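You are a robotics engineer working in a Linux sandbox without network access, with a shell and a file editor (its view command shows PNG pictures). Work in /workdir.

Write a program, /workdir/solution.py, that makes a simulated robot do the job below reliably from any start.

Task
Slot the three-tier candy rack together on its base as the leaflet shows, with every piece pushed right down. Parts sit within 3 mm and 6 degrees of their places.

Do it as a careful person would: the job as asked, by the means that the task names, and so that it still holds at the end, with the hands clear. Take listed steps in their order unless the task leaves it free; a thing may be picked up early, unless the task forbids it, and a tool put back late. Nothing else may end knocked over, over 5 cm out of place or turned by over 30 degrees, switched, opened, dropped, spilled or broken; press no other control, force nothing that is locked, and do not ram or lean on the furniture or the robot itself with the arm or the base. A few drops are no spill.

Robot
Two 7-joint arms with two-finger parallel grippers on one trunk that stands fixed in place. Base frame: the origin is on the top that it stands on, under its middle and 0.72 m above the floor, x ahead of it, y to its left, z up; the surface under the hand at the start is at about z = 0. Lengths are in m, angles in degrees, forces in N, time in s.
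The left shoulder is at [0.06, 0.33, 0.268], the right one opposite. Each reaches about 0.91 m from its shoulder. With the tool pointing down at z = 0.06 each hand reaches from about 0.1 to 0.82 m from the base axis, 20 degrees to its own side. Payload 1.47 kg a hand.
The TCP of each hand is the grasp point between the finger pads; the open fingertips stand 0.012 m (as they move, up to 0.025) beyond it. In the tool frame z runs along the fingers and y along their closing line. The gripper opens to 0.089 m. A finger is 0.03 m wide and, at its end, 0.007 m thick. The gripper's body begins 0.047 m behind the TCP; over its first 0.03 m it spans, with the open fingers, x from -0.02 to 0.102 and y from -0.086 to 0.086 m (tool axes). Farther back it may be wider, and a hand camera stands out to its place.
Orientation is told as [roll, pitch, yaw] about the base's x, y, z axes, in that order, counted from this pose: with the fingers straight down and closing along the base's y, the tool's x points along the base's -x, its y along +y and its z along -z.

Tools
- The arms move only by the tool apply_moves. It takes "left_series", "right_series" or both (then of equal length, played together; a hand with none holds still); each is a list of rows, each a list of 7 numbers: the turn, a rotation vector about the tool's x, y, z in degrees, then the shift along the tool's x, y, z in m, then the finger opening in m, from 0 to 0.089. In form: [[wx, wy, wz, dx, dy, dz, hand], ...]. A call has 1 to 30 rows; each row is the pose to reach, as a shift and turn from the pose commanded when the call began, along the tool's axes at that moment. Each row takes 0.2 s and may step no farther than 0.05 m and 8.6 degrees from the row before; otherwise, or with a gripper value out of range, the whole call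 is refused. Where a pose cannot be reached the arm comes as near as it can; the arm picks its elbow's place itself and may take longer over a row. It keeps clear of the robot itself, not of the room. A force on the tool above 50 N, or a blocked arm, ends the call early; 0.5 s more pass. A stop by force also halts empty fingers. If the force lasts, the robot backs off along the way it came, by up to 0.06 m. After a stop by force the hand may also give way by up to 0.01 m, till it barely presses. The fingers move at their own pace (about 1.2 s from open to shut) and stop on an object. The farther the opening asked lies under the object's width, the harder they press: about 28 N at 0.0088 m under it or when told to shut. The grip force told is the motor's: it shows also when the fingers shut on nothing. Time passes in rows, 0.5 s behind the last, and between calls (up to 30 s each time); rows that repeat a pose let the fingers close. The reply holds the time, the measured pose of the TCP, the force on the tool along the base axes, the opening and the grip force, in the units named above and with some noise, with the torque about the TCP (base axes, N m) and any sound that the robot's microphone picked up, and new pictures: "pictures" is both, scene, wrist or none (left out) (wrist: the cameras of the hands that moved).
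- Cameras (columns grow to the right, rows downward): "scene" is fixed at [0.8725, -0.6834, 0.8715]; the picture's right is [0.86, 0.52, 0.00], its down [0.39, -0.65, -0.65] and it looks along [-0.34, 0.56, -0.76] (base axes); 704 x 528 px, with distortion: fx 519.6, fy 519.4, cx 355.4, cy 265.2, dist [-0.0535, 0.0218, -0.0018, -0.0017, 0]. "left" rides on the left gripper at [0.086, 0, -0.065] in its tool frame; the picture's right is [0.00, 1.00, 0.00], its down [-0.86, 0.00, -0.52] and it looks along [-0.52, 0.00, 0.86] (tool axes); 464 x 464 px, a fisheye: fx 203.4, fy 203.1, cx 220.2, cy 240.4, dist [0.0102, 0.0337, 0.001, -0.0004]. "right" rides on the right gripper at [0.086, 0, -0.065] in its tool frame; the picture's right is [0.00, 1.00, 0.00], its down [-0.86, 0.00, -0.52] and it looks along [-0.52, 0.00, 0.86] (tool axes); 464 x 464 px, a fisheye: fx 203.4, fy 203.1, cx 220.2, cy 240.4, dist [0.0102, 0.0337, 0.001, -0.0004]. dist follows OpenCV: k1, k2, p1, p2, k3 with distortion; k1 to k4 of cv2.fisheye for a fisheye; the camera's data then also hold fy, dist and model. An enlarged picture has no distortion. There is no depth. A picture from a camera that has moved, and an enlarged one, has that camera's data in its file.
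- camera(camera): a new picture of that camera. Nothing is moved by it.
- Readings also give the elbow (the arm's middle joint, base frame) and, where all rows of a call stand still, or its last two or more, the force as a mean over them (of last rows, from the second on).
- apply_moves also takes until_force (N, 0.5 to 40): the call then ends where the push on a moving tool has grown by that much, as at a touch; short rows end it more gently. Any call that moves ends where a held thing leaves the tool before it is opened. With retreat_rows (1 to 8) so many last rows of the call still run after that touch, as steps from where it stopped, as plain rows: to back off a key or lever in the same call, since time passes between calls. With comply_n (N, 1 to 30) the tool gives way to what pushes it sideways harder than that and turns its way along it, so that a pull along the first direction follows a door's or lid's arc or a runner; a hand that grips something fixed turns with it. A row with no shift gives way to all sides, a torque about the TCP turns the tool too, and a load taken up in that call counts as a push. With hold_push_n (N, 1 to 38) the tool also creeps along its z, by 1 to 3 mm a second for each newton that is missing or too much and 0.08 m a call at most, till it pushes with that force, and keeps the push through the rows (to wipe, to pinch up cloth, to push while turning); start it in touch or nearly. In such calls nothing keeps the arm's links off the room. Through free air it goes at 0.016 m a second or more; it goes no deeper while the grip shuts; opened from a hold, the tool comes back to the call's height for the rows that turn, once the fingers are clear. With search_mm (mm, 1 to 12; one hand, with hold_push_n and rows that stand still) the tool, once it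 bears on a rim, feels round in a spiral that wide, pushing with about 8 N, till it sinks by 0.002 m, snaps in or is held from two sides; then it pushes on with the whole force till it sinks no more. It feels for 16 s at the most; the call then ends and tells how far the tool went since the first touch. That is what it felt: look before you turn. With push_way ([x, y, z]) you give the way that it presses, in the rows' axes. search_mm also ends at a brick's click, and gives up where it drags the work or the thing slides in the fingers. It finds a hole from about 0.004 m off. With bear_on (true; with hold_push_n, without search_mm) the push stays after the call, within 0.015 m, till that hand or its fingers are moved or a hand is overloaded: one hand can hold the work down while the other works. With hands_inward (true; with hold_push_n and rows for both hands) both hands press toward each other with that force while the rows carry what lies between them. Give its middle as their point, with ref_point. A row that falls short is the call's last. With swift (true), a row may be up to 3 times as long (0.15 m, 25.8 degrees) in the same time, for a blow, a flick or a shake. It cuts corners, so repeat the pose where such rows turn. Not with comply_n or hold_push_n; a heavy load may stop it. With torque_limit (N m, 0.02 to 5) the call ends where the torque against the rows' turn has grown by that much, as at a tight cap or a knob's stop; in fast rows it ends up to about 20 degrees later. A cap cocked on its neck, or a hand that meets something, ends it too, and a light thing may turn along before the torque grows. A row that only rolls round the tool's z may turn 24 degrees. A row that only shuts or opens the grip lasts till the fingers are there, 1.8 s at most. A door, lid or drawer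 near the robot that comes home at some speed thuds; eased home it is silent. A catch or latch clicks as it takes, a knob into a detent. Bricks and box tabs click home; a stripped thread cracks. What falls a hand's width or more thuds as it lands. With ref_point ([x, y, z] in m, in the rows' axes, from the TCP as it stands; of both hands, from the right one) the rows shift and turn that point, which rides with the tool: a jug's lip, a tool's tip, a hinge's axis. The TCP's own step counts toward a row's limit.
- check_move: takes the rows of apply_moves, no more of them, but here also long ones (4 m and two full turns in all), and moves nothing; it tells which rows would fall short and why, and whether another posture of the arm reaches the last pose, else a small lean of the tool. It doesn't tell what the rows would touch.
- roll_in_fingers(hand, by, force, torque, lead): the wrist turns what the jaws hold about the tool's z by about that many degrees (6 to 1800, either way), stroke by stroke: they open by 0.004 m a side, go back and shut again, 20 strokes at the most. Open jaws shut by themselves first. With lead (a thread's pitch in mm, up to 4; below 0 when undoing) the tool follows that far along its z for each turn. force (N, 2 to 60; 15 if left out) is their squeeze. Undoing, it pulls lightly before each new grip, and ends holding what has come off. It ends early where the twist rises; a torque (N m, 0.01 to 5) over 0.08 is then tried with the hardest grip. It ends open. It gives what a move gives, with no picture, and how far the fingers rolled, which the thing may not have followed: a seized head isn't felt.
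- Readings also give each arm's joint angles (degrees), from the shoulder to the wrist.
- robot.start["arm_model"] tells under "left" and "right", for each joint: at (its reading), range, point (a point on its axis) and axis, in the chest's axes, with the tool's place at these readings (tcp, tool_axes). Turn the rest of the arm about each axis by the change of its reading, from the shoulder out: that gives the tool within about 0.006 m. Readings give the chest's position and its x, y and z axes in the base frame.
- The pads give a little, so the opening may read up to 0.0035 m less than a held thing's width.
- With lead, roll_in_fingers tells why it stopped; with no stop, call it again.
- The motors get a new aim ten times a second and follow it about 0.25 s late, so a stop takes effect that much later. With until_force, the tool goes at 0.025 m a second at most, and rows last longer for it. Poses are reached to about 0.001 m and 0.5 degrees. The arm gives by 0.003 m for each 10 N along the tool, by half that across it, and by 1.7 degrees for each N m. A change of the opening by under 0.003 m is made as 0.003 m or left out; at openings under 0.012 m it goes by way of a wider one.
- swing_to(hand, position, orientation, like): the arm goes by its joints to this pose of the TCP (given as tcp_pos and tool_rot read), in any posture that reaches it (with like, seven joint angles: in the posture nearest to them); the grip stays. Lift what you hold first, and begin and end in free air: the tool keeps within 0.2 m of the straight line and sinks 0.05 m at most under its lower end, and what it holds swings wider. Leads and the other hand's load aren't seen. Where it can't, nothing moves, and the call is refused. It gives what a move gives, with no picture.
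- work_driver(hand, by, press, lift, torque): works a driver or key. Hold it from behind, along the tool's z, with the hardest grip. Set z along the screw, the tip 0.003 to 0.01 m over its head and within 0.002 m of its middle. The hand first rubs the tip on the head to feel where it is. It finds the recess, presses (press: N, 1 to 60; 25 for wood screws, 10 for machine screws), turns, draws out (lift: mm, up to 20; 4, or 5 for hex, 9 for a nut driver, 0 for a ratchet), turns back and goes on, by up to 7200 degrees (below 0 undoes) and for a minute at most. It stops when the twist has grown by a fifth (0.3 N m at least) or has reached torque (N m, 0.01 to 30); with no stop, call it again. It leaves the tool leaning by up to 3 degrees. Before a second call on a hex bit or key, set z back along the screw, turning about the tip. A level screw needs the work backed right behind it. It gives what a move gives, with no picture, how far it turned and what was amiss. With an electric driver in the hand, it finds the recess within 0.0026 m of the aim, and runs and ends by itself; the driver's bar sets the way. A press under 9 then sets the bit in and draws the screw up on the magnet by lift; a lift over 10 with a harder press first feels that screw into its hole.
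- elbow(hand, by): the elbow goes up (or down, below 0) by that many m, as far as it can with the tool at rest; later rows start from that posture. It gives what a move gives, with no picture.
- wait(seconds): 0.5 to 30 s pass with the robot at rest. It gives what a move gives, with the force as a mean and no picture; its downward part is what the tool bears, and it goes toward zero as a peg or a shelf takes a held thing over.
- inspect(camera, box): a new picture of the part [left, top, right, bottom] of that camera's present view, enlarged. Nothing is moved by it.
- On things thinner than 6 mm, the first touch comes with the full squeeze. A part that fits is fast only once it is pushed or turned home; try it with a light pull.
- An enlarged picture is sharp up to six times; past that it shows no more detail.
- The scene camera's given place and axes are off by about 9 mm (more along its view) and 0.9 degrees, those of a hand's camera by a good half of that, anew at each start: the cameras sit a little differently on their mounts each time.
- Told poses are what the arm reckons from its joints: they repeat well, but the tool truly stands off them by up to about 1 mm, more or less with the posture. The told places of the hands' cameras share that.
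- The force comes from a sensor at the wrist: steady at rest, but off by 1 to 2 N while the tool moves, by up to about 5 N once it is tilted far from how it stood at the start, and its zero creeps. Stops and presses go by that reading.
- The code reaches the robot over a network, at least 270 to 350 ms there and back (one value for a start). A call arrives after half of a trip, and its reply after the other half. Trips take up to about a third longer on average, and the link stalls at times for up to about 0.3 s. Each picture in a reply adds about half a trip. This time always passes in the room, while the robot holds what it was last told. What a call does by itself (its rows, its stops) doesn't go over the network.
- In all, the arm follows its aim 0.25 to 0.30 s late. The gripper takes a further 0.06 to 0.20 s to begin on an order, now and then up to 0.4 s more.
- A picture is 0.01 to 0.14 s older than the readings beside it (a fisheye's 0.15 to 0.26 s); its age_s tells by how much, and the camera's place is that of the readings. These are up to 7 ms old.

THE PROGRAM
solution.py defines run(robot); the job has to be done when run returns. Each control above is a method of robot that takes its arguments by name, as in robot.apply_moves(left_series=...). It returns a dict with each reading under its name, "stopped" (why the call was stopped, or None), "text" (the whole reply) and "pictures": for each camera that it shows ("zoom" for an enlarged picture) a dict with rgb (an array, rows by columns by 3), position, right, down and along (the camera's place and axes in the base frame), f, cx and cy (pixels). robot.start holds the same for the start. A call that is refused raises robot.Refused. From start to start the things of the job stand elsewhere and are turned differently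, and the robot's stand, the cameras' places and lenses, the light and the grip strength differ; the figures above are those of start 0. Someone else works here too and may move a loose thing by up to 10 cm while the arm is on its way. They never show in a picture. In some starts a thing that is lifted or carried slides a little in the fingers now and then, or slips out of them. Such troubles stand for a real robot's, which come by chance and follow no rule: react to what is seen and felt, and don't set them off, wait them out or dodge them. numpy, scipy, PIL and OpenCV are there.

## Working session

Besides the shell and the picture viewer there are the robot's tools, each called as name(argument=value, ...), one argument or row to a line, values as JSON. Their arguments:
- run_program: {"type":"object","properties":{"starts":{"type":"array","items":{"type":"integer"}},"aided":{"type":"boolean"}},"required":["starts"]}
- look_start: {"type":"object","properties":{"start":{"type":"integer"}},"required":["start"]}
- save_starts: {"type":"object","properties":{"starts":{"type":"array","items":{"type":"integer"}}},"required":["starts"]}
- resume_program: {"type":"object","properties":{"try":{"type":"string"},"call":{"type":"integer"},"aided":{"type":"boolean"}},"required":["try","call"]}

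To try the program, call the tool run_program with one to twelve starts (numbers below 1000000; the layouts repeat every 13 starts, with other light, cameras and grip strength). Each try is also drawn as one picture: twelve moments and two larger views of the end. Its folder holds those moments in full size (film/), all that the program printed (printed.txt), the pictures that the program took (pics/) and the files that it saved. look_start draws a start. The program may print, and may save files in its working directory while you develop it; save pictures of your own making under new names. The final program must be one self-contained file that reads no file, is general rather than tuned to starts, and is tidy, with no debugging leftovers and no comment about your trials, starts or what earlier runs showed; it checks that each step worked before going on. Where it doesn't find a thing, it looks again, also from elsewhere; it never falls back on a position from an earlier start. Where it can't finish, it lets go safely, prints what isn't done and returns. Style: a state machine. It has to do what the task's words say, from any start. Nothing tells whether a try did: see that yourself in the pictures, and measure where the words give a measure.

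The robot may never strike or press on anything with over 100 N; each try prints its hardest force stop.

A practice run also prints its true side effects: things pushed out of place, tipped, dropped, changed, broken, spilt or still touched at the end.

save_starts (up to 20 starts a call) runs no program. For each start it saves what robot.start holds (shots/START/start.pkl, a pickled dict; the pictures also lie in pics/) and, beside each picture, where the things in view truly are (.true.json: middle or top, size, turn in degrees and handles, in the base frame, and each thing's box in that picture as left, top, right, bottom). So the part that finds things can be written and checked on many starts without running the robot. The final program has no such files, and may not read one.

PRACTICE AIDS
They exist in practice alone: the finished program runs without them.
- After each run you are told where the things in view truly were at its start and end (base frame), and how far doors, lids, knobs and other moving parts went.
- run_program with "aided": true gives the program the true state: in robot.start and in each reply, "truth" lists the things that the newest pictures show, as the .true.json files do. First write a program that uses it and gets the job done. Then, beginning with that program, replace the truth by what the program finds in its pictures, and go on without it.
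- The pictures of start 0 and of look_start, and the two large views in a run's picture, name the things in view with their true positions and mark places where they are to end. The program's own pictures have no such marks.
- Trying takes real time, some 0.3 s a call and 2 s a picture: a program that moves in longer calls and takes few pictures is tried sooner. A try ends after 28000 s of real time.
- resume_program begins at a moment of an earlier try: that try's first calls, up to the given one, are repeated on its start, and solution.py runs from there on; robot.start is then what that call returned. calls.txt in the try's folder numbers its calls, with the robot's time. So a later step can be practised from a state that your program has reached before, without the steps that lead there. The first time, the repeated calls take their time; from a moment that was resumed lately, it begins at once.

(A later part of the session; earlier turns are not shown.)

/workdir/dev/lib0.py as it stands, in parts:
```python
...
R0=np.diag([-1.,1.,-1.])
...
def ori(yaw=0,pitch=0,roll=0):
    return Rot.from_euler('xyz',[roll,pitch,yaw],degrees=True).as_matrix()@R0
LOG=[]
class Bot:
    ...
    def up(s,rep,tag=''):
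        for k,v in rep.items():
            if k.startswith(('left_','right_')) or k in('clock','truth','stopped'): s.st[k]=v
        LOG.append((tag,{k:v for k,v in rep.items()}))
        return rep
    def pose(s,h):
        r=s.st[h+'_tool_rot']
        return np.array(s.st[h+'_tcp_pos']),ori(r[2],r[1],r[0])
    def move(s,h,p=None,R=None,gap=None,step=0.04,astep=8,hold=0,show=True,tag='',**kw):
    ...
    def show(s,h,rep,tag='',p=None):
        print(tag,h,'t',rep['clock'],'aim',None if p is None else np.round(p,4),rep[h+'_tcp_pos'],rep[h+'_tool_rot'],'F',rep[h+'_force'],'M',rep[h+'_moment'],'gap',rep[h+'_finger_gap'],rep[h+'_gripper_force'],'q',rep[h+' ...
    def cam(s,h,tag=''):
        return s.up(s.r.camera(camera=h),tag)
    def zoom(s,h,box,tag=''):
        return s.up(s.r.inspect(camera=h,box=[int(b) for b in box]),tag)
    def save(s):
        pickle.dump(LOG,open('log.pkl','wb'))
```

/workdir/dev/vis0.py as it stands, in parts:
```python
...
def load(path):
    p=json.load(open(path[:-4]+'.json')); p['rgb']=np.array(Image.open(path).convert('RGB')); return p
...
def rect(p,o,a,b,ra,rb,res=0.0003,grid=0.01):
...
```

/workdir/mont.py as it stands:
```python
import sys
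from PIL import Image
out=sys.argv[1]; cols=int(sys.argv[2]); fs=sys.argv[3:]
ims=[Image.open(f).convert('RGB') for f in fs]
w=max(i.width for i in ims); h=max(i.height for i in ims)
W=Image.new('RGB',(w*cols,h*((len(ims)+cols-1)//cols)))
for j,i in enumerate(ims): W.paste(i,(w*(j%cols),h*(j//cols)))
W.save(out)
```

View /tmp/m.png

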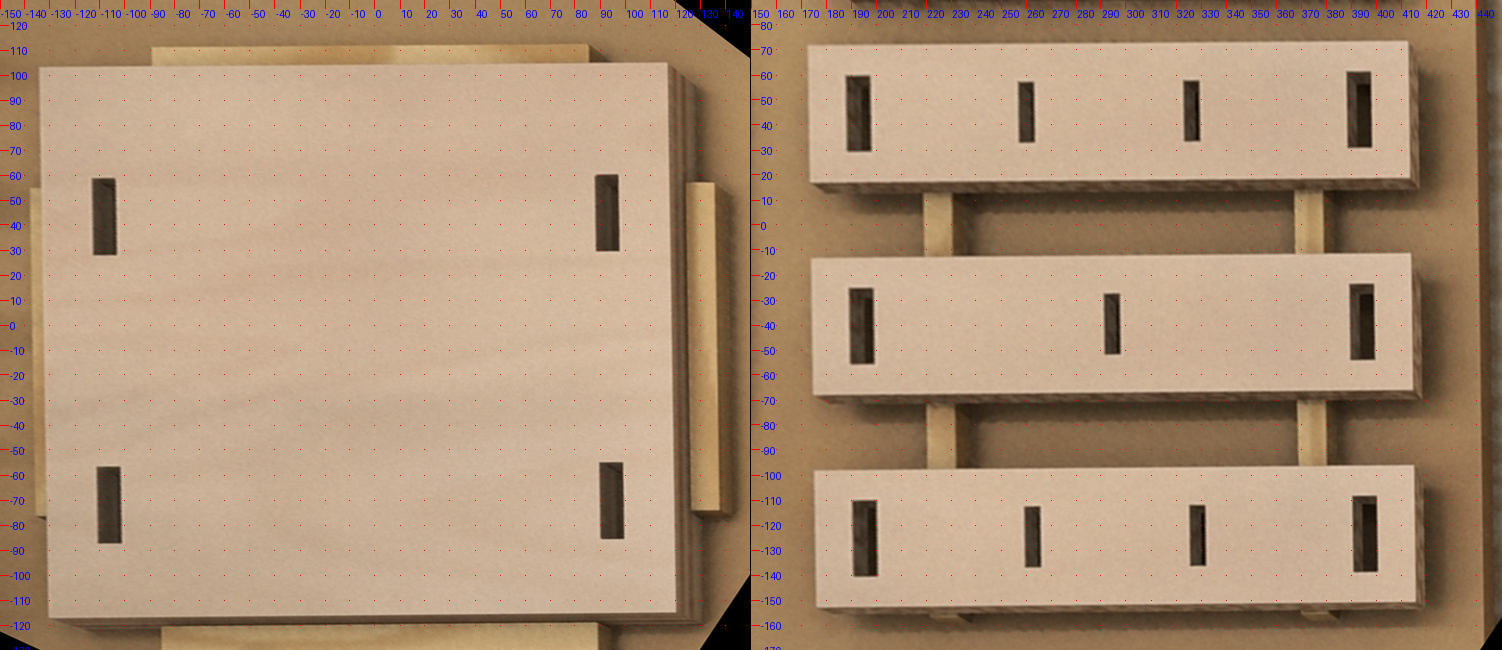

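```bash
cd /workdir/dev; cat > kin0.py <<'EOF'
class Kin:
    def __init__(s,start,h):
        m=start['arm_model'][h]; c=np.array(start['chest position']); A=np.array(start['chest axes']).T
        s.at=np.array(m['at']); s.rng=np.array(m['range'])
        s.pt=np.array(m['point'])@A.T+c; ax=np.array(m['axis'])@A.T; s.ax=ax/np.linalg.norm(ax,axis=1)[:,None]
        s.tcp=A@np.array(m['tcp'])+c; s.R=Rot.from_matrix(A@np.array(m['tool_axes']).T).as_matrix()
    def fk(s,q):
        R=np.eye(3); t=np.zeros(3); P=[];Z=[]
        Rs=Rot.from_rotvec(s.ax*np.radians(np.array(q)-s.at)[:,None]).as_matrix()
        for i in range(7):
            P.append(R@s.pt[i]+t); Z.append(R@s.ax[i])
            t=t+R@(s.pt[i]-Rs[i]@s.pt[i]); R=R@Rs[i]
        return R@s.tcp+t,R@s.R,np.array(P),np.array(Z)
    def ik(s,p,R,q0,q3=0.):
        q=np.array(q0,float); q[2]=q3; idx=[0,1,3,4,5,6]
        for it in range(80):
            pc,Rc,P,Z=s.fk(q)
            e=np.r_[p-pc,0.3*Rot.from_matrix(R@Rc.T).as_rotvec()]
            if np.linalg.norm(e)<1e-5: break
            J=np.vstack([np.cross(Z,pc-P).T,0.3*Z.T])[:,idx]
            d=np.linalg.solve(J.T@J+1e-5*np.eye(6),J.T@e); d*=min(1,0.4/np.abs(d).max())
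            q[idx]+=np.degrees(d)
        return q,np.linalg.norm(e)
EOF
python3 -c "
exec(open('lib0.py').read()); exec(open('kin0.py').read())
np.set_printoptions(precision=1,suppress=True,linewidth=150)
st=pickle.load(open('../shots/0/start.pkl','rb'))
for h,pts in (('right',[(0.41,-0.21,.29,0),(0.405,-0.355,0.12,-90),(0.177,-0.113,0.12,-135),(0.177,-0.113,0.3,-135),(0.535,0.045,0.12,-180),(0.55,0.08,0.12,-225)]),('left',[(0.41,0.21,.29,0),(0.78,0.134,0.03,-45),(0.78,0.134,0.2,-45),(0.535,-0.055,0.15,0),(0.405,0.245,0.04,180)])):
    k=Kin(st,h)
    print(h,k.fk(k.at)[0]*1000)
    for x,y,z,w in pts:
        q0=k.at.copy(); q0[0]=20; q0[4]=0; q0[6]=-160+(-w if h=='right' else w)
        q,e=k.ik(np.array([x,y,z]),ori(w),q0); print((x,y,z,w),q,round(e,5),k.fk(q)[2][3]*1000)
k=Kin(st,'right');p,R,_,_=k.fk([118.5, 39.0, -133.6, 135.7, 28.2, 75.4, -119.8]);print(p*1000,Rot.from_matrix(R@R0).as_euler('xyz',degrees=True))
for i in range(13):
    s=pickle.load(open(f'../shots/{i}/start.pkl','rb')); print(i,s['left_joint angles'],s['right_joint angles'],s['left_tool_rot'],s['right_tool_rot'])
"

```

```text
right [ 411.9 -211.8  286.7]
(0.41, -0.21, 0.29, 0) [  19.   -21.     0.   127.6    0.    73.4 -161. ] 0.0 [   6.8 -348.5  560.3]
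(0.405, -0.355, 0.12, -90) [ -4.1 -14.    0.  151.1   0.   42.9 -94.1] 1e-05 [  40.1 -328.8  565. ]
(0.177, -0.113, 0.12, -135) [ 61.7 -38.2   0.  168.8   0.   49.4  16.7] 0.0 [  -6.4 -453.2  530.8]
(0.177, -0.113, 0.3, -135) [ 61.7 -46.9   0.  143.1   0.   83.8  16.7] 0.0 [ -24.6 -487.   506.5]
(0.535, 0.045, 0.12, -180) [38.3 32.   0.  91.   0.  57.  38.3] 0.0 [ 216.9 -206.3  488.4]
(0.55, 0.08, 0.12, -225) [40.  39.   0.  79.6  0.  61.4 84.9] 0.0 [ 232.7 -185.6  462.5]
left [411.4 211.8 316.3]
(0.41, 0.21, 0.29, 0) [  18.9  -21.1    0.   127.7   -0.    73.4 -161.1] 0.0 [  6.7 348.1 560.3]
(0.78, 0.134, 0.03, -45) [  15.2   84.9    0.    12.3   -0.    82.8 -209.8] 0.02468 [346.3 251.9 241.9]
(0.78, 0.134, 0.2, -45) [  15.2   54.4    0.    42.5   -0.    82.9 -209.8] 0.04415 [319.5 259.2 396. ]
(0.535, -0.055, 0.15, 0) [  39.    31.3    0.    87.1   -0.    61.7 -141. ] 0.0 [213.2 205.8 491.2]
(0.405, 0.245, 0.04, 180) [ 13.8   1.2   0.  152.7  -0.   26.2  13.8] 0.0 [116.9 315.8 559.9]
[ 404.7 -355.   251.1] [ -0.    0.1 -90.2]
0 [37.6, -22.1, -15.7, 123.3, -6.0, 78.1, -155.8] [78.8, -34.0, -47.7, 126.6, -24.9, 78.9, -138.3] [0.0, 0.0, 0.0] [0.0, 0.0, -0.1]
1 [68.9, -36.4, -39.9, 125.9, -22.5, 84.1, -142.6] [54.8, -22.7, -18.1, 125.0, -7.1, 76.7, -140.4] [0.0, 0.0, 0.0] [0.0, 0.0, 0.0]
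2 [52.5, -29.3, -28.2, 122.8, -13.5, 83.7, -151.1] [-37.8, 38.5, 54.5, 81.0, -31.4, 76.5, -162.0] [0.0, 0.0, 0.0] [0.0, 0.1, 0.0]
3 [74.3, -17.4, -43.8, 120.8, -12.6, 72.4, -144.3] [86.7, -23.0, -52.5, 118.7, -18.8, 76.6, -139.1] [0.0, 0.0, 0.0] [-0.2, -0.1, 0.1]
4 [61.5, -30.2, -23.7, 121.8, -11.7, 86.3, -138.5] [83.1, -21.2, -50.6, 120.4, -16.9, 74.1, -140.7] [0.0, 0.0, -0.1] [0.0, 0.0, 0.0]
5 [-33.2, -15.5, -16.9, 124.6, -4.7, 70.3, 132.1] [27.9, -1.7, 4.4, 110.3, 0.1, 71.3, -147.6] [0.0, 0.0, 0.0] [0.0, 0.0, -0.1]
6 [30.3, -24.6, -11.7, 130.1, -5.0, 74.1, -159.0] [35.0, -11.3, 3.8, 112.6, 0.8, 78.5, -141.4] [0.0, 0.0, 0.0] [0.1, -0.1, 0.0]
7 [45.0, -36.8, -24.7, 125.7, -14.4, 88.6, -155.0] [53.0, -17.2, -14.4, 114.7, -4.3, 81.9, -140.1] [-0.1, 0.0, -0.1] [0.0, 0.0, 0.0]
8 [97.3, -47.1, -72.1, 110.5, -44.2, 88.3, -145.8] [48.9, -15.9, -10.7, 117.4, -3.0, 78.3, -140.8] [-0.1, -0.1, 0.0] [0.0, 0.0, 0.0]
9 [91.1, -44.0, -52.4, 123.7, -33.4, 87.2, -130.3] [48.8, -17.3, -11.1, 119.6, -3.4, 77.5, -141.2] [-0.1, -0.1, -0.1] [-0.1, 0.0, 0.1]
10 [39.4, -13.0, -13.7, 123.9, -3.3, 68.7, -152.9] [82.2, -29.5, -48.3, 120.0, -21.9, 81.2, -138.8] [0.0, 0.0, -0.1] [-0.1, -0.1, 0.1]
11 [71.7, -39.6, -30.3, 124.1, -18.7, 91.3, -133.0] [36.3, -10.3, 3.1, 108.1, 0.5, 82.1, -140.8] [0.0, 0.0, 0.0] [0.0, -0.1, 0.1]
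12 [79.6, -22.8, -49.7, 126.3, -18.3, 69.8, -141.3] [83.3, -18.5, -51.0, 120.3, -15.1, 72.2, -141.5] [0.0, 0.0, 0.0] [0.0, 0.0, 0.0]
```

```bash
cd /workdir/dev; cat > e2.py <<'EOF'
def swing(b,h,p,yaw,pitch=0,roll=0,q3=0.):
    k=b.kin[h]; R=ori(yaw,pitch,roll)
    az=np.degrees(np.arctan2(p[1]-k.pt[0][1],p[0]-k.pt[0][0])); sg=1 if h=='right' else -1
    q7=(-180+sg*(az-yaw)+180)%360-180
    q,e=k.ik(np.array(p),R,[sg*az,10,0,110,0,60,q7],q3)
    rep=b.up(b.r.swing_to(hand=h,position=list(map(float,p)),orientation=[roll,pitch,yaw],like=list(map(float,q))))
    b.show(h,rep,'swing %s'%np.round(q,0),p)
def run(robot):
    b=Bot(robot); b.kin={h:Kin(robot.start,h) for h in('left','right')}
    h='right'
    swing(b,h,[0.405,-0.355,0.26],90)
    b.move(h,[0.405,-0.355,0.20],ori(90),gap=0.03,hold=3,pictures='wrist')
    b.move(h,[0.405,-0.355,0.112],ori(90),step=0.02,until_force=8,pictures='both')
    b.move(h,gap=0.0,pictures='both')
    b.move(h,[0.405,-0.355,0.25],ori(90),step=0.02,pictures='both')
    b.move(h,[0.5,-0.2,0.27],ori(90),step=0.03)
    b.move(h,[0.6,-0.2,0.27],ori(125),step=0.03,pictures='both')
    p=b.cam('scene')['pictures']['scene']
    for c,s in (([0.6,-0.2,0.24],85),):
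        X=np.array(c)-p['position']; uv=np.array([X@p['right'],X@p['down']])/(X@p['along'])*p['f']+[p['cx'],p['cy']]
        b.zoom('scene',[uv[0]-s,uv[1]-s*.75,uv[0]+s,uv[1]+s*.75])
    b.move(h,[0.535,-0.155,0.22],ori(180),step=0.03,pictures='both')
    swing(b,'left',[0.535,0.10,0.25],-90+360)
    b.move('left',[0.535,0.06,0.2],ori(-90,-30),pictures='both')
    for box in ([120,100,320,300],[150,130,290,270],[100,130,220,250],[220,130,340,250]):
        b.zoom('left',box)
    b.save()
EOF
cat lib0.py kin0.py e2.py > ../solution.py
```

```text
(no output)
```

run_program(
  starts=[0],
  aided=true,
)

```text
start 0: the program ran to its end; ended at 36 s after 16 calls; force stops 0; side effects: candy side2 is still touched; picture: runs/005_start0/film.png
truly, at the start (base frame, m): stepped rack side middle [0.457, -0.355, 0.083], turned 90.0 degrees; stepped rack side middle [0.405, -0.355, 0.083], turned 90.0 degrees; slotted rack shelf middle [0.656, 0.245, 0.029], turned 90.0 degrees; slotted rack shelf middle [0.486, 0.245, 0.029], turned 90.0 degrees; slotted rack shelf middle [0.571, 0.245, 0.029], turned 90.0 degrees; rack lip middle [0.665, -0.355, 0.052], turned 90.0 degrees; rack lip middle [0.613, -0.355, 0.052], turned 90.0 degrees; rack lip middle [0.561, -0.355, 0.052], turned 90.0 degrees; rack header middle [0.509, -0.355, 0.07], turned 90.0 degrees; lane divider middle [0.405, 0.153, 0.033], turned 180.0 degrees; lane divider middle [0.405, 0.199, 0.033], turned 180.0 degrees; lane divider middle [0.405, 0.245, 0.033], turned 180.0 degrees; lane divider middle [0.405, 0.291, 0.033], turned 180.0 degrees; lane divider middle [0.405, 0.337, 0.033], turned 180.0 degrees; candy rack leaflet middle [0.249, 0.238, 0.133], turned 90.0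 degrees; candy rack base middle [0.535, -0.055, 0.022], turned 90.0 degrees
truly, at the end (base frame, m): stepped rack side middle [0.457, -0.355, 0.083], turned 90.0 degrees; stepped rack side middle [0.534, -0.155, 0.191], turned -180.0 degrees; slotted rack shelf middle [0.656, 0.245, 0.029], turned 90.0 degrees; slotted rack shelf middle [0.486, 0.245, 0.029], turned 90.0 degrees; slotted rack shelf middle [0.571, 0.245, 0.029], turned 90.0 degrees; rack lip middle [0.665, -0.355, 0.052], turned 90.0 degrees; rack lip middle [0.613, -0.355, 0.052], turned 90.0 degrees; rack lip middle [0.561, -0.355, 0.052], turned 90.0 degrees; rack header middle [0.509, -0.355, 0.07], turned 90.0 degrees; lane divider middle [0.405, 0.153, 0.033], turned 180.0 degrees; lane divider middle [0.405, 0.199, 0.033], turned 180.0 degrees; lane divider middle [0.405, 0.245, 0.033], turned 180.0 degrees; lane divider middle [0.405, 0.291, 0.033], turned 180.0 degrees; lane divider middle [0.405, 0.337, 0.033], turned 180.0 degrees; candy rack base middle [0.535, -0.055, 0.022], turned 90.0 degrees; rack jig board middle [0.535, -0.055, 0.023], turned 90.0 degrees
swing [ -4. -25.   0. 136.   0.  69.  86.] right t 5.3 aim [ 0.405 -0.355  0.26 ] [0.405, -0.3549, 0.2598] [-0.1, 0.0, 90.0] F [-0.5, 0.8, 0.4] M [-0.12, -0.07, 0.0] gap 0.0888 0.1 q [-4.6, -25.4, 0.3, 136.1, 0.2, 69.2, 85.6] 
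 right t 7.2 aim [ 0.405 -0.355  0.2  ] [0.4048, -0.3547, 0.2001] [0.0, -0.1, 90.1] F [0.2, 0.4, 0.2] M [-0.06, 0.04, 0.0] gap 0.0297 0.0 q [-4.7, -22.4, 0.5, 143.7, 0.3, 58.7, 85.5] 
 right t 11.8 aim [ 0.405 -0.355  0.112] [0.4051, -0.3556, 0.1117] [0.1, 0.0, 90.1] F [0.0, 0.5, -0.3] M [-0.06, 0.0, 0.0] gap 0.0297 0.0 q [-5.0, -12.7, 0.8, 151.6, 0.3, 41.2, 85.4] 
 right t 14.0 aim [ 0.4051 -0.3556  0.1117] [0.405, -0.3556, 0.1119] [0.0, 0.0, 90.1] F [0.0, 0.7, 0.1] M [-0.17, 0.01, 0.0] gap 0.0093 28.0 q [-5.0, -12.8, 0.8, 151.6, 0.3, 41.2, 85.4] 
 right t 16.6 aim [ 0.405 -0.355  0.25 ] [0.4046, -0.3547, 0.2502] [-0.1, 0.0, 89.7] F [-0.3, 0.4, -1.1] M [-0.07, -0.05, -0.01] gap 0.0087 27.6 q [-5.5, -25.2, 1.2, 137.5, 0.6, 67.6, 85.7] 
 right t 19.2 aim [ 0.5  -0.2   0.27] [0.5003, -0.1998, 0.2695] [0.1, 0.2, 90.1] F [0.0, 0.2, -1.1] M [-0.04, 0.0, 0.0] gap 0.0087 27.6 q [1.5, -3.4, 14.7, 113.7, 0.7, 69.7, 105.7] 
 right t 21.1 aim [ 0.6  -0.2   0.27] [0.6008, -0.2003, 0.2698] [0.1, -0.3, 124.7] F [-0.4, 0.1, -0.9] M [-0.03, -0.07, 0.0] gap 0.0087 27.7 q [0.8, 16.2, 14.8, 90.0, -4.0, 74.5, 71.4] 
 right t 24.6 aim [ 0.535 -0.155  0.22 ] [0.5345, -0.1548, 0.2198] [0.1, 0.1, -179.7] F [0.1, 0.5, -1.2] M [-0.06, 0.01, 0.0] gap 0.0087 28.2 q [-0.1, 7.8, 21.5, 109.6, -3.3, 63.2, 22.4] 
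swing [ 26.  10.   0. 101.  -0.  69. 116.] left t 31.6 aim [0.535 0.1   0.25 ] [0.5348, 0.1, 0.2495] [0.0, 0.3, -90.2] F [0.1, 0.2, -0.1] M [-0.04, 0.03, -0.01] gap 0.0888 0.0 q [28.8, 10.4, -3.1, 100.6, 0.3, 69.1, 115.4] 
 left t 33.2 aim [0.535 0.06  0.2  ] [0.5356, 0.0592, 0.2011] [0.1, -30.3, -89.9] F [-0.1, 0.1, 0.0] M [-0.05, 0.0, 0.02] gap 0.0888 0.2 q [20.9, 9.6, -0.4, 115.2, 37.9, 50.2, 87.1]
```

```bash
cd /workdir; ls runs/005_start0/pics | grep -v json | tr '\n' ' '; cd runs/005_start0/pics; python3 ../../../mont.py /tmp/m.png 3 $(ls *right.png | tail -n 5 | sed -n '2p;5p')  $(ls *left.png | tail -1) $(ls *zoom.png | head -3)
```

```text
000_left.png 000_right.png 000_scene.png 003_right.png 004_right.png 004_scene.png 005_right.png 005_scene.png 006_right.png 006_scene.png 008_right.png 008_scene.png 009_scene.png 010_zoom.png 011_right.png 011_scene.png 014_left.png 014_scene.png 015_zoom.png 016_zoom.png 017_zoom.png 018_zoom.png 
```

View /tmp/m.png

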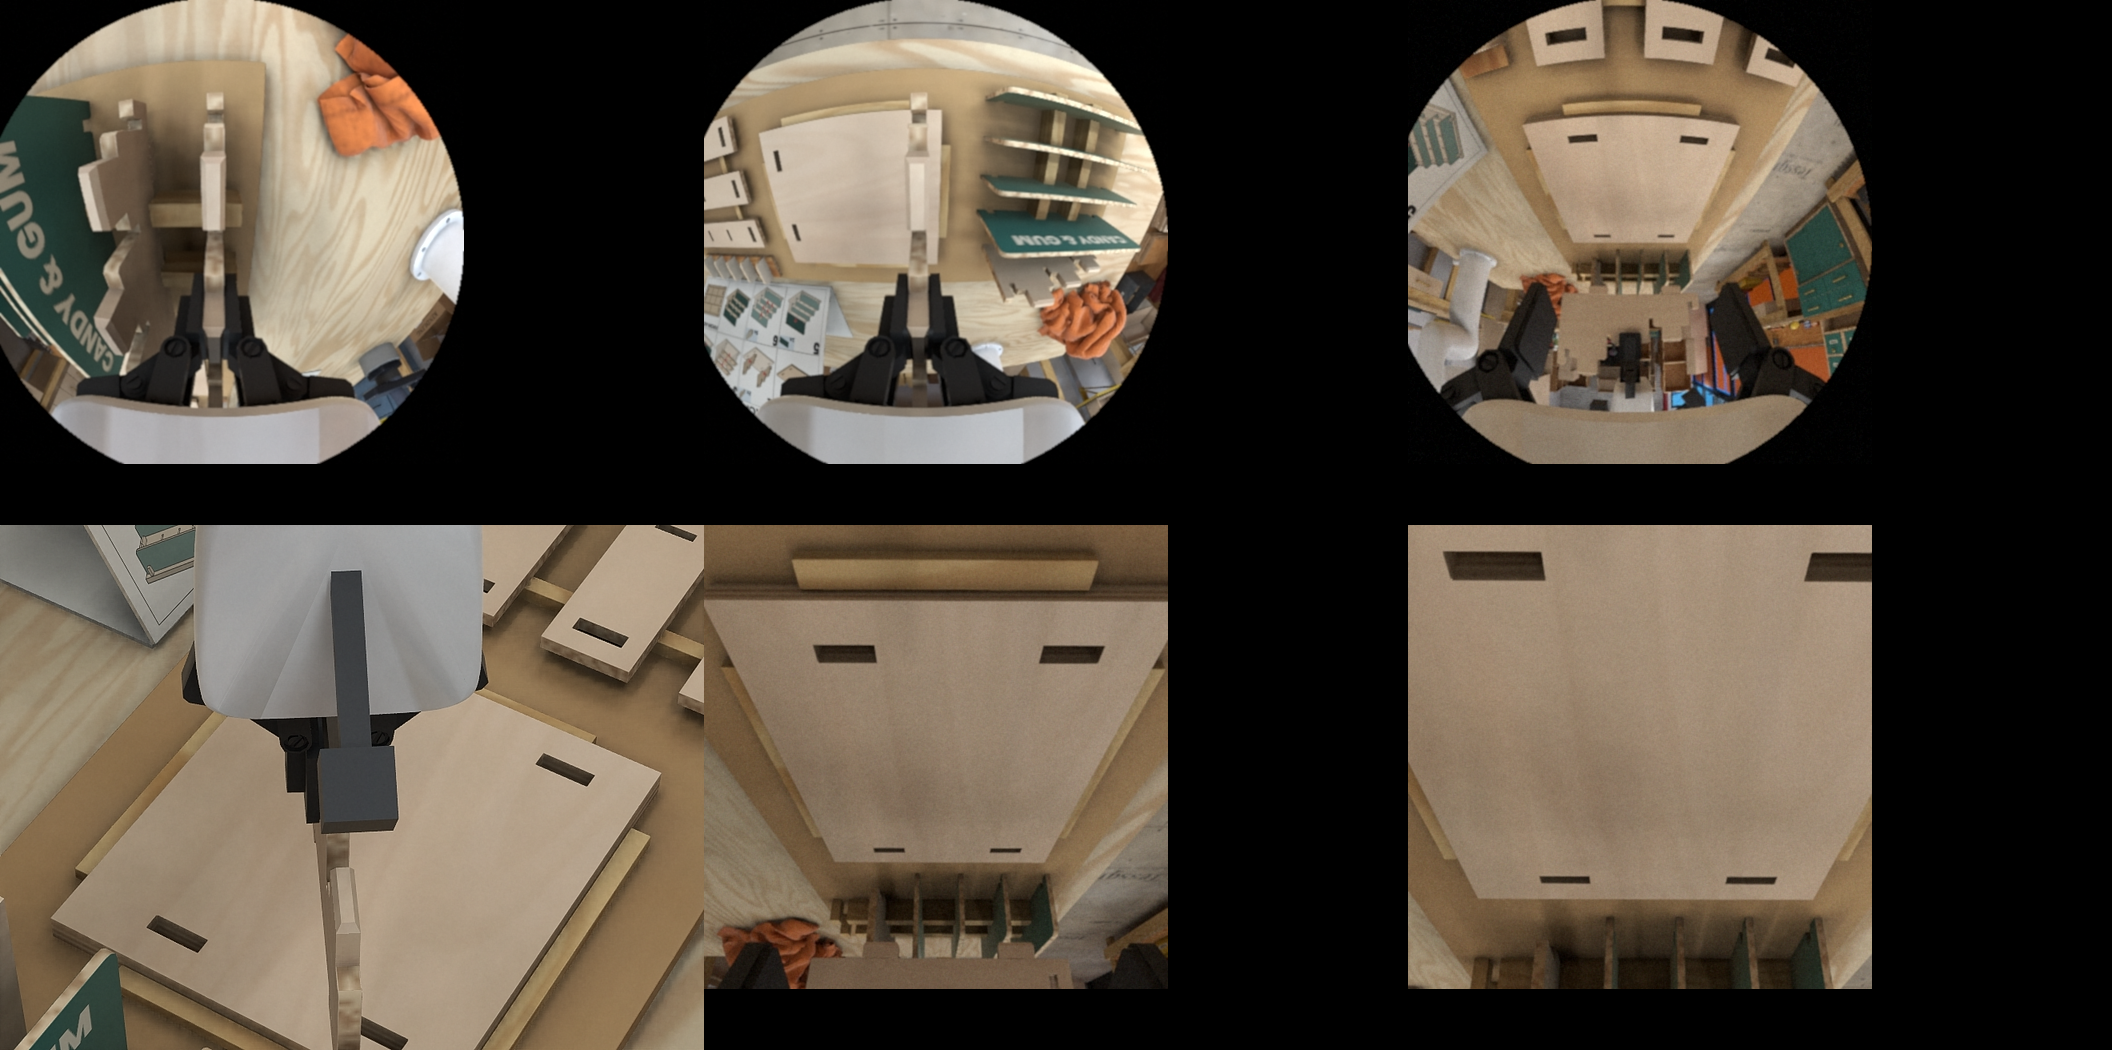

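```bash
cd /workdir/dev; cat > lib1.py <<'EOF'
def swing(b,h,p,yaw,pitch=0,roll=0,q3=0.,show=False):
    k=b.kin[h]; R=ori(yaw,pitch,roll)
    az=np.degrees(np.arctan2(p[1]-k.pt[0][1],p[0]-k.pt[0][0])); sg=1 if h=='right' else -1
    q7=(-180+sg*(az-yaw)+180)%360-180
    q,e=k.ik(np.array(p),R,[sg*az,10,0,110,0,60,q7],q3)
    rep=b.up(b.r.swing_to(hand=h,position=list(map(float,p)),orientation=[roll,pitch,yaw],like=list(map(float,q))))
    if show: b.show(h,rep,'swing %s'%np.round(q,0),p)
def proj(p,X):
    A=np.array([p['right'],p['down'],p['along']]); c=(np.asarray(X)-np.array(p['position']))@A.T
    fx=p['f']; fy=p.get('fy',fx); m=p.get('model')
    if m=='fisheye':
        r=np.hypot(c[...,0],c[...,1])+1e-12; t=np.arctan2(r,c[...,2]); k=p['dist']
        td=t*(1+k[0]*t**2+k[1]*t**4+k[2]*t**6+k[3]*t**8); x=c[...,0]/r*td; y=c[...,1]/r*td
    else:
        x=c[...,0]/c[...,2]; y=c[...,1]/c[...,2]
    return np.stack([fx*x+p['cx'],fy*y+p['cy']],-1)
def zoom_at(b,h,p,X,half):
    uv=proj(p,np.array(X)); 
    return b.zoom(h,np.clip([uv[0]-half,uv[1]-half,uv[0]+half,uv[1]+half],0,464))
def tcp_for(cam,R): return np.array(cam)-R@[0.086,0,-0.065]
EOF
cat > e3.py <<'EOF'
def run(robot):
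    b=Bot(robot); b.kin={h:Kin(robot.start,h) for h in('left','right')}
    h='right'; L='left'
    swing(b,L,[0.535,0.10,0.3],270)
    R=ori(-90,-70); 
    b.move(L,tcp_for([0.535,0.04,0.25],R),R)
    def shoot(c,xs,half):
        p=b.cam(L)['pictures'][L]
        print('shoot',b.pose(h),len(LOG))
        zoom_at(b,L,p,c,125)
        for X in xs: zoom_at(b,L,p,np.array(c)+[X[0],0,X[1]],half)
    for x,z,name in ((0.405,0.112,'side'),(0.665,0.085,'lip'),(0.509,0.122,'header')):
        swing(b,h,[x,-0.355,0.28],90)
        b.move(h,[x,-0.355,0.18],ori(90),gap=0.025,hold=3,show=False)
        b.move(h,[x,-0.355,z],ori(90),step=0.02,until_force=8,show=False)
        b.move(h,gap=0.0,show=False)
        b.move(h,[x,-0.355,0.28],ori(90),step=0.02,show=False)
        b.move(h,[0.535,-0.155,0.28],ori(180),step=0.03)
        if name=='side': shoot([0.535,-0.155,0.25],[(-0.06,0.03),(0.06,-0.03),(-0.06,-0.04),(0,0)],55)
        else: shoot([0.535,-0.155,0.24],[(-0.09,-0.02),(0.09,-0.02)],45)
        b.move(h,[x,-0.355,0.28],ori(90),step=0.03,show=False)
        b.move(h,[x,-0.355,z+0.04],ori(90),step=0.03,show=False)
        b.move(h,show=False)
        b.move(h,[x,-0.355,z],ori(90),step=0.02,until_force=8)
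        b.move(h,gap=0.025,show=False)
        b.move(h,[x,-0.355,0.28],ori(90),step=0.04,show=False)
    # divider
    h='left';L='right'
    b.move(h,[0.535,0.15,0.3],ori(-90))
    swing(b,h,[0.45,0.199,0.25],180)
    b.move(h,[0.405,0.199,0.12],ori(180),gap=0.025,hold=3,pictures='both')
    b.move(h,[0.405,0.199,0.055],ori(180),step=0.02,until_force=8)
    b.move(h,gap=0.0,pictures='wrist')
    b.move(h,[0.405,0.199,0.12],ori(180),step=0.02,pictures='wrist')
    b.move(h,[0.535,0.05,0.28],ori(180),pictures='wrist')
    swing(b,L,[0.535,-0.2,0.3],90)
    R=ori(90,-70); 
    b.move(L,tcp_for([0.535,-0.11,0.255],R),R)
    shoot([0.535,0.05,0.258],[(0,0)],45)
    b.save()
EOF
cat lib0.py kin0.py lib1.py e3.py > ../solution.py
```

```text
(no output)
```

run_program(
  starts=[0],
  aided=true,
)

```text
start 0: the program ran to its end; ended at 126 s after 64 calls; force stops 0; side effects: candy fin2 is still touched; picture: runs/006_start0/film.png
truly, at the start (base frame, m): stepped rack side middle [0.457, -0.355, 0.083], turned 90.0 degrees; stepped rack side middle [0.405, -0.355, 0.083], turned 90.0 degrees; slotted rack shelf middle [0.656, 0.245, 0.029], turned 90.0 degrees; slotted rack shelf middle [0.486, 0.245, 0.029], turned 90.0 degrees; slotted rack shelf middle [0.571, 0.245, 0.029], turned 90.0 degrees; rack lip middle [0.665, -0.355, 0.052], turned 90.0 degrees; rack lip middle [0.613, -0.355, 0.052], turned 90.0 degrees; rack lip middle [0.561, -0.355, 0.052], turned 90.0 degrees; rack header middle [0.509, -0.355, 0.07], turned 90.0 degrees; lane divider middle [0.405, 0.153, 0.033], turned 180.0 degrees; lane divider middle [0.405, 0.199, 0.033], turned 180.0 degrees; lane divider middle [0.405, 0.245, 0.033], turned 180.0 degrees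; lane divider middle [0.405, 0.291, 0.033], turned 180.0 degrees; lane divider middle [0.405, 0.337, 0.033], turned 180.0 degrees; candy rack leaflet middle [0.249, 0.238, 0.133], turned 90.0 degrees; candy rack base middle [0.535, -0.055, 0.022], turned 90.0 degrees
truly, at the end (base frame, m): stepped rack side middle [0.457, -0.355, 0.083], turned 90.0 degrees; stepped rack side middle [0.405, -0.362, 0.083], turned 90.0 degrees; slotted rack shelf middle [0.656, 0.245, 0.029], turned 90.0 degrees; slotted rack shelf middle [0.486, 0.245, 0.029], turned 90.0 degrees; slotted rack shelf middle [0.571, 0.245, 0.029], turned 90.0 degrees; rack lip middle [0.665, -0.355, 0.052], turned 90.0 degrees; rack lip middle [0.613, -0.355, 0.052], turned 90.0 degrees; rack lip middle [0.561, -0.355, 0.052], turned 90.0 degrees; rack header middle [0.509, -0.352, 0.07], turned 90.0 degrees; lane divider middle [0.405, 0.153, 0.033], turned 180.0 degrees; lane divider middle [0.535, 0.05, 0.257], turned 180.0 degrees; lane divider middle [0.405, 0.245, 0.033], turned 180.0 degrees; lane divider middle [0.405, 0.291, 0.033], turned 180.0 degrees; lane divider middle [0.405, 0.337, 0.033], turned 180.0 degrees; candy rack base middle [0.535, -0.055, 0.022], turned 90.0 degrees; rack jig board middle [0.535, -0.055, 0.023], turned 90.0 degrees
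759],
       [-0.00174532, -0.99999694, -0.00175142],
       [ 0.00349065,  0.00174532, -0.99999238]])) 27
 right t 70.7 aim [ 0.665 -0.355  0.085] [0.6651, -0.3548, 0.0852] [0.0, 0.2, 90.1] F [-0.1, 0.2, -0.4] M [-0.01, -0.02, 0.0] gap 0.006 26.9 q [-1.5, 34.8, -1.0, 92.6, 0.5, 52.5, 87.3] 
 right t 89.1 aim [ 0.535 -0.155  0.28 ] [0.5355, -0.1545, 0.2793] [0.1, -0.1, 179.9] F [-0.1, 0.4, -1.8] M [-0.05, -0.02, 0.0] gap 0.006 26.9 q [11.7, 5.7, 9.0, 101.7, -1.0, 72.8, 21.0] 
shoot (array([ 0.5355, -0.1545,  0.2793]), array([[ 0.99999695, -0.00174228, -0.00174837],
       [-0.00174533, -0.99999696, -0.00174228],
       [-0.00174533,  0.00174533, -0.99999695]])) 43
 right t 98.7 aim [ 0.509 -0.355  0.122] [0.5092, -0.3539, 0.1545] [0.4, -0.2, 89.7] F [-0.4, 0.6, 0.6] M [-0.03, 0.03, -0.02] gap 0.006 27.3 q [-1.0, 1.8, -2.2, 127.6, 0.4, 51.0, 86.9] stopped in row 2 (right hand): the force on the tool changed by as much as was asked; the commanded pose now lies on the row's line, as far along as the tool got
 left t 104.5 aim [0.535 0.15  0.3  ] [0.535, 0.151, 0.3001] [0.2, -0.1, -89.9] F [0.3, 0.2, 0.0] M [-0.03, 0.04, -0.01] gap 0.0888 0.0 q [21.7, 5.4, -1.1, 98.7, 0.2, 75.7, 110.6] 
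 left t 109.7 aim [0.405 0.199 0.12 ] [0.4049, 0.1993, 0.1197] [0.1, 0.1, -179.6] F [-0.1, 0.0, -0.1] M [0.01, -0.01, 0.01] gap 0.0249 0.0 q [22.1, -9.6, -1.3, 146.9, -0.3, 42.5, 21.4] 
 left t 113.6 aim [0.405 0.199 0.055] [0.4055, 0.1994, 0.0545] [0.0, 0.0, 179.9] F [-0.2, 0.1, 0.1] M [-0.02, -0.01, 0.0] gap 0.0249 0.1 q [21.9, 0.7, -1.2, 149.5, 0.0, 29.7, 20.5] 
 left t 115.2 aim [0.4055 0.1994 0.0545] [0.4055, 0.1994, 0.0546] [0.0, 0.0, 179.9] F [-0.2, 0.1, -0.1] M [-0.01, -0.02, 0.01] gap 0.006 27.4 q [21.9, 0.7, -1.2, 149.5, 0.0, 29.7, 20.5] 
 left t 117.1 aim [0.405 0.199 0.12 ] [0.4048, 0.1987, 0.1214] [0.0, 0.1, 179.8] F [0.0, 0.0, -0.3] M [0.01, 0.02, 0.0] gap 0.006 26.9 q [21.7, -9.7, -0.8, 146.7, -0.2, 42.9, 20.8] 
 left t 119.6 aim [0.535 0.05  0.28 ] [0.536, 0.0493, 0.278] [0.0, 0.0, 179.8] F [-0.2, 0.0, -0.1] M [-0.01, -0.02, -0.01] gap 0.006 26.9 q [26.5, 14.9, 4.8, 90.0, -1.3, 75.2, 31.3] 
 right t 124.7 aim [ 0.535  -0.0195  0.3136] [0.5349, -0.0195, 0.314] [0.1, -70.1, 89.9] F [-1.4, 0.9, 1.7] M [-0.2, -0.1, -0.26] gap 0.0249 0.1 q [4.5, 7.2, 8.5, 115.7, 78.4, 68.3, 61.7] 
shoot (array([0.5357, 0.0499, 0.2787]), array([[ 0.99999848, -0.00174533,  0.        ],
       [-0.00174533, -0.99999848,  0.        ],
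       [ 0.        ,  0.        , -1.        ]])) 62
```

```bash
cd /workdir; cut -c1-330 runs/006_start0/printed.txt | head -12 | grep -v '^    '; ls runs/006_start0/pics | grep -v json | tr '\n' ' '; cd runs/006_start0/pics; python3 ../../../mont.py /tmp/m.png 4 $(ls *zoom.png | head -13 | sed '12d')
```

```text
 left t 9.1 aim [ 0.535  -0.0505  0.3086] [0.5356, -0.0515, 0.3088] [-0.3, -70.3, -89.7] F [-0.1, 0.1, -0.1] M [-0.04, -0.02, 0.06] gap 0.0888 0.1 q [17.9, 11.3, 3.9, 111.5, 83.2, 61.1, 62.8] 
 right t 28.2 aim [ 0.535 -0.155  0.28 ] [0.5353, -0.1546, 0.2795] [0.1, 0.1, 179.8] F [-0.2, 0.5, -1.3] M [-0.06, -0.06, 0.01] gap 0.0087 28.2 q [12.2, 5.6, 8.5, 101.9, -1.0, 72.6, 21.2] 
shoot (array([ 0.5353, -0.1546,  0.2795]), array([[ 0.99999238, -0.00349369,  0.00173922],
 right t 39.5 aim [ 0.405 -0.355  0.112] [0.4059, -0.3548, 0.1297] [0.0, -0.1, 89.9] F [-0.8, 0.5, 0.2] M [-0.13, 0.02, -0.02] gap 0.0087 27.9 q [-5.6, -15.2, 1.4, 150.2, 0.7, 44.9, 85.4] stopped in row 3 (right hand): the force on the tool changed by as much as was asked; the commanded pose now lies on the row's line, as far al
 right t 59.8 aim [ 0.535 -0.155  0.28 ] [0.5347, -0.1543, 0.2798] [0.1, 0.2, 179.9] F [0.3, 0.3, -1.1] M [-0.04, 0.04, 0.01] gap 0.006 27.1 q [7.1, 5.5, 14.0, 102.0, -1.5, 72.5, 21.6] 
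shoot (array([ 0.5347, -0.1543,  0.2798]), array([[ 0.99999238, -0.00175142,  0.00348759],
 right t 70.7 aim [ 0.665 -0.355  0.085] [0.6651, -0.3548, 0.0852] [0.0, 0.2, 90.1] F [-0.1, 0.2, -0.4] M [-0.01, -0.02, 0.0] gap 0.006 26.9 q [-1.5, 34.8, -1.0, 92.6, 0.5, 52.5, 87.3] 
 right t 89.1 aim [ 0.535 -0.155  0.28 ] [0.5355, -0.1545, 0.2793] [0.1, -0.1, 179.9] F [-0.1, 0.4, -1.8] M [-0.05, -0.02, 0.0] gap 0.006 26.9 q [11.7, 5.7, 9.0, 101.7, -1.0, 72.8, 21.0] 
000_left.png 000_right.png 000_scene.png 013_left.png 014_zoom.png 015_zoom.png 016_zoom.png 017_zoom.png 018_zoom.png 036_left.png 037_zoom.png 038_zoom.png 039_zoom.png 057_left.png 058_zoom.png 059_zoom.png 060_zoom.png 072_left.png 072_scene.png 074_left.png 075_left.png 077_left.png 081_right.png 082_zoom.png 083_zoom.png 
```

View /tmp/m.png

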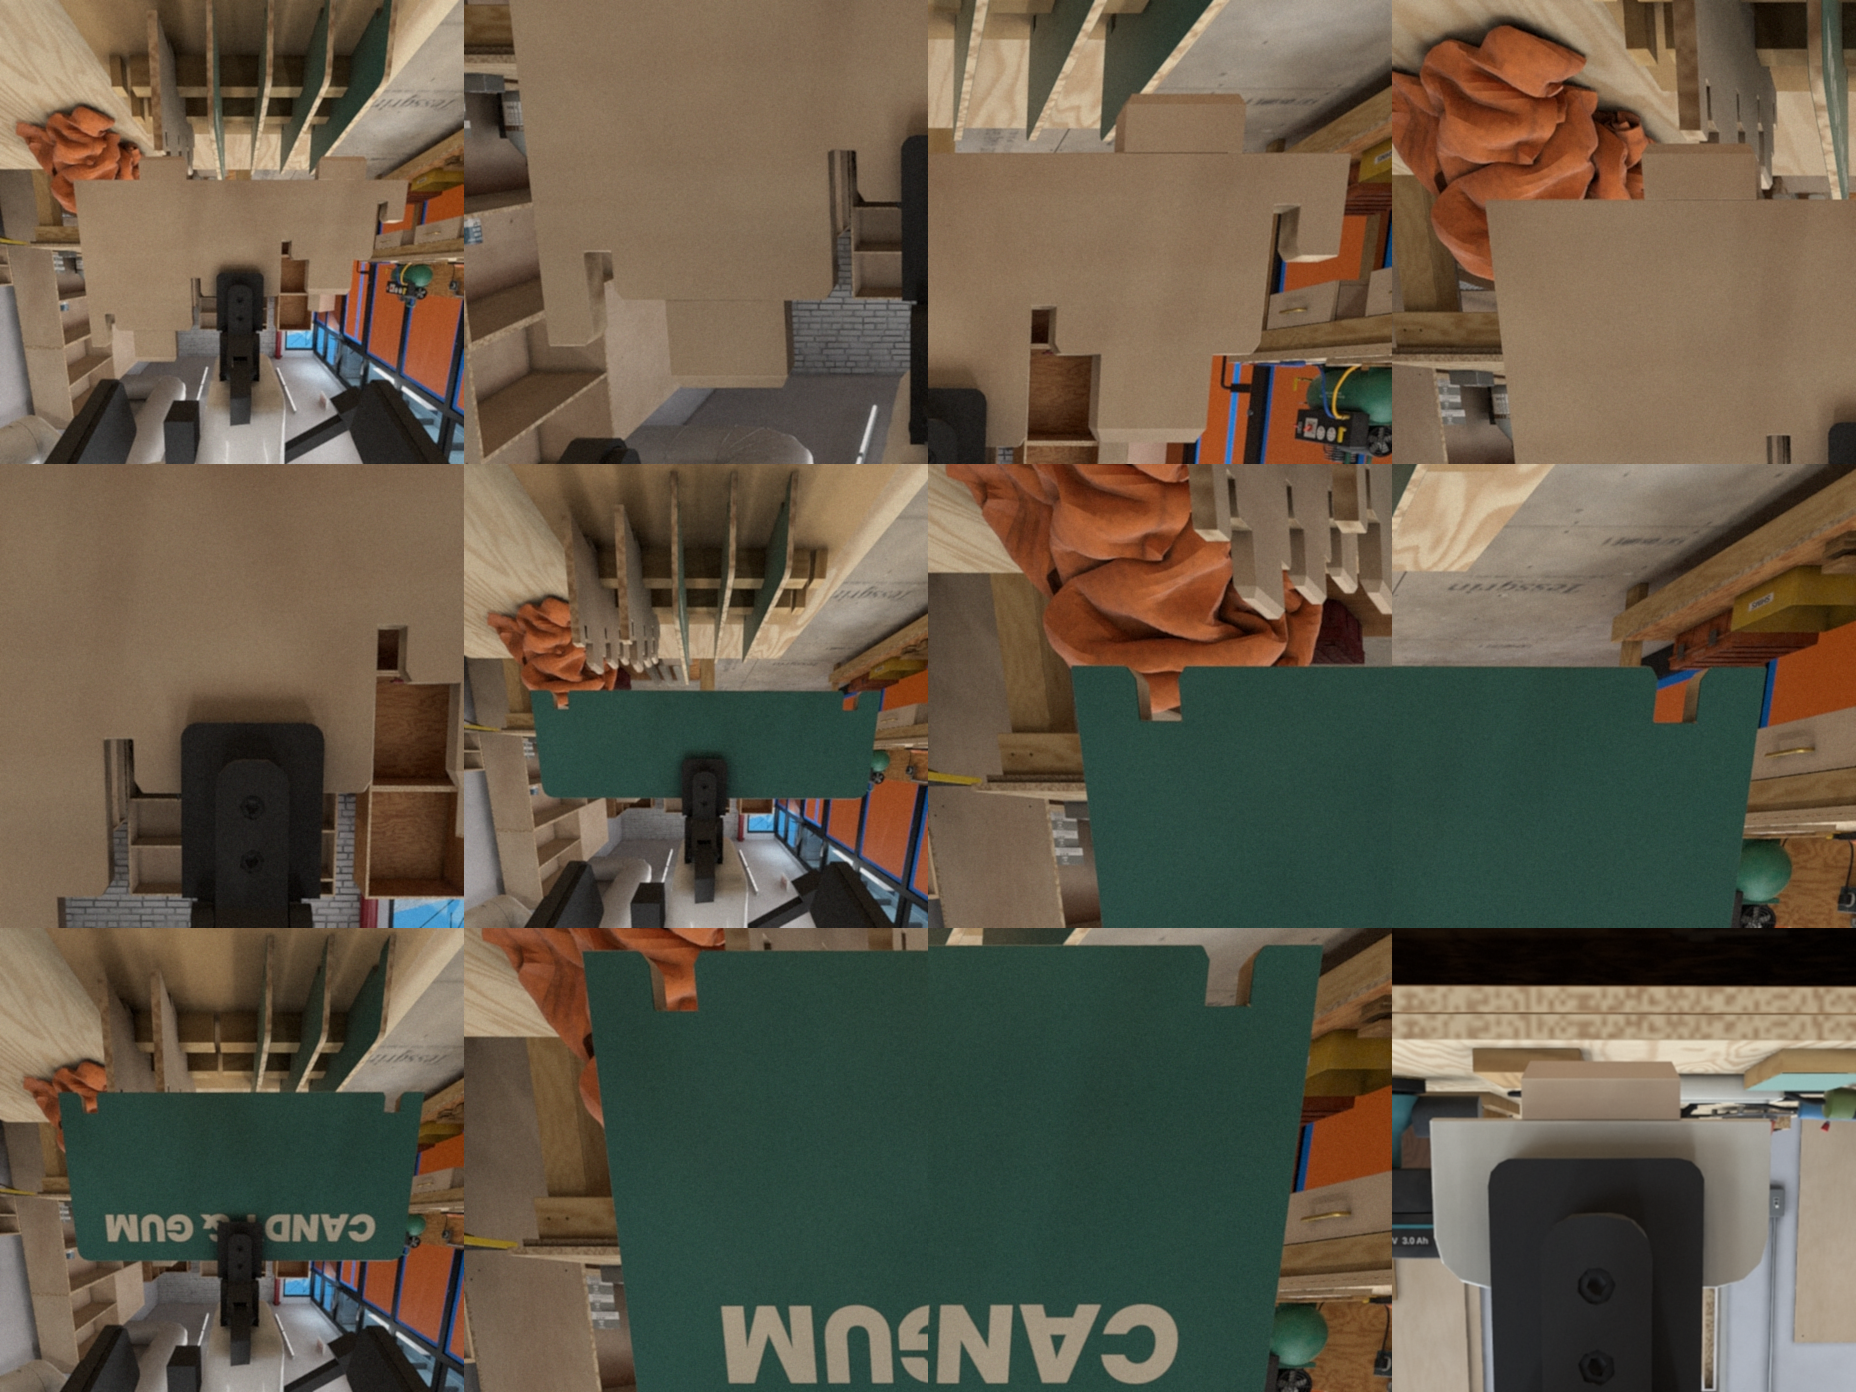

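```bash
cd /workdir/dev; python3 -c "
from vis0 import *
d='../runs/006_start0/pics/'
# fit a camera correction from the side's known outline, then merge the zooms
o=np.array([0.5353,-0.1546+0.0045,0.2795-0.112+0.014]); a=[1,0,0]; b=[0,0,1]
def merged(names,o,ra,rb,res):
    acc=None
    for n in names:
        p=load(d+n+'_zoom.png'); im=np.array(rect(p,o,a,b,ra,rb,res,0))
        if acc is None: acc=im
        else:
            m=cv2.erode((im.sum(2)>0).astype(np.uint8),np.ones((9,9)))>0; acc[m]=im[m]
    im=Image.fromarray(acc); dr=ImageDraw.Draw(im)
    for g in np.arange(np.ceil(ra[0]*100),ra[1]*100):
        x=(g/100-ra[0])/res; dr.text((x+1,0),str(int(g*10)),fill='yellow')
        for g2 in np.arange(np.ceil(rb[0]*100),rb[1]*100):
            y=(rb[1]-g2/100)/res; dr.line([x-2,y,x+2,y],fill='cyan'); dr.line([x,y-2,x,y+2],fill='cyan')
            if g==np.ceil(ra[0]*100): dr.text((0,y-5),str(int(g2*10)),fill='yellow')
    return im
merged(['014','018','015','016','017'],o,(-.12,.12),(-.01,.15),0.000125).save('/tmp/m.png')
"

```

```text
(no output)
```

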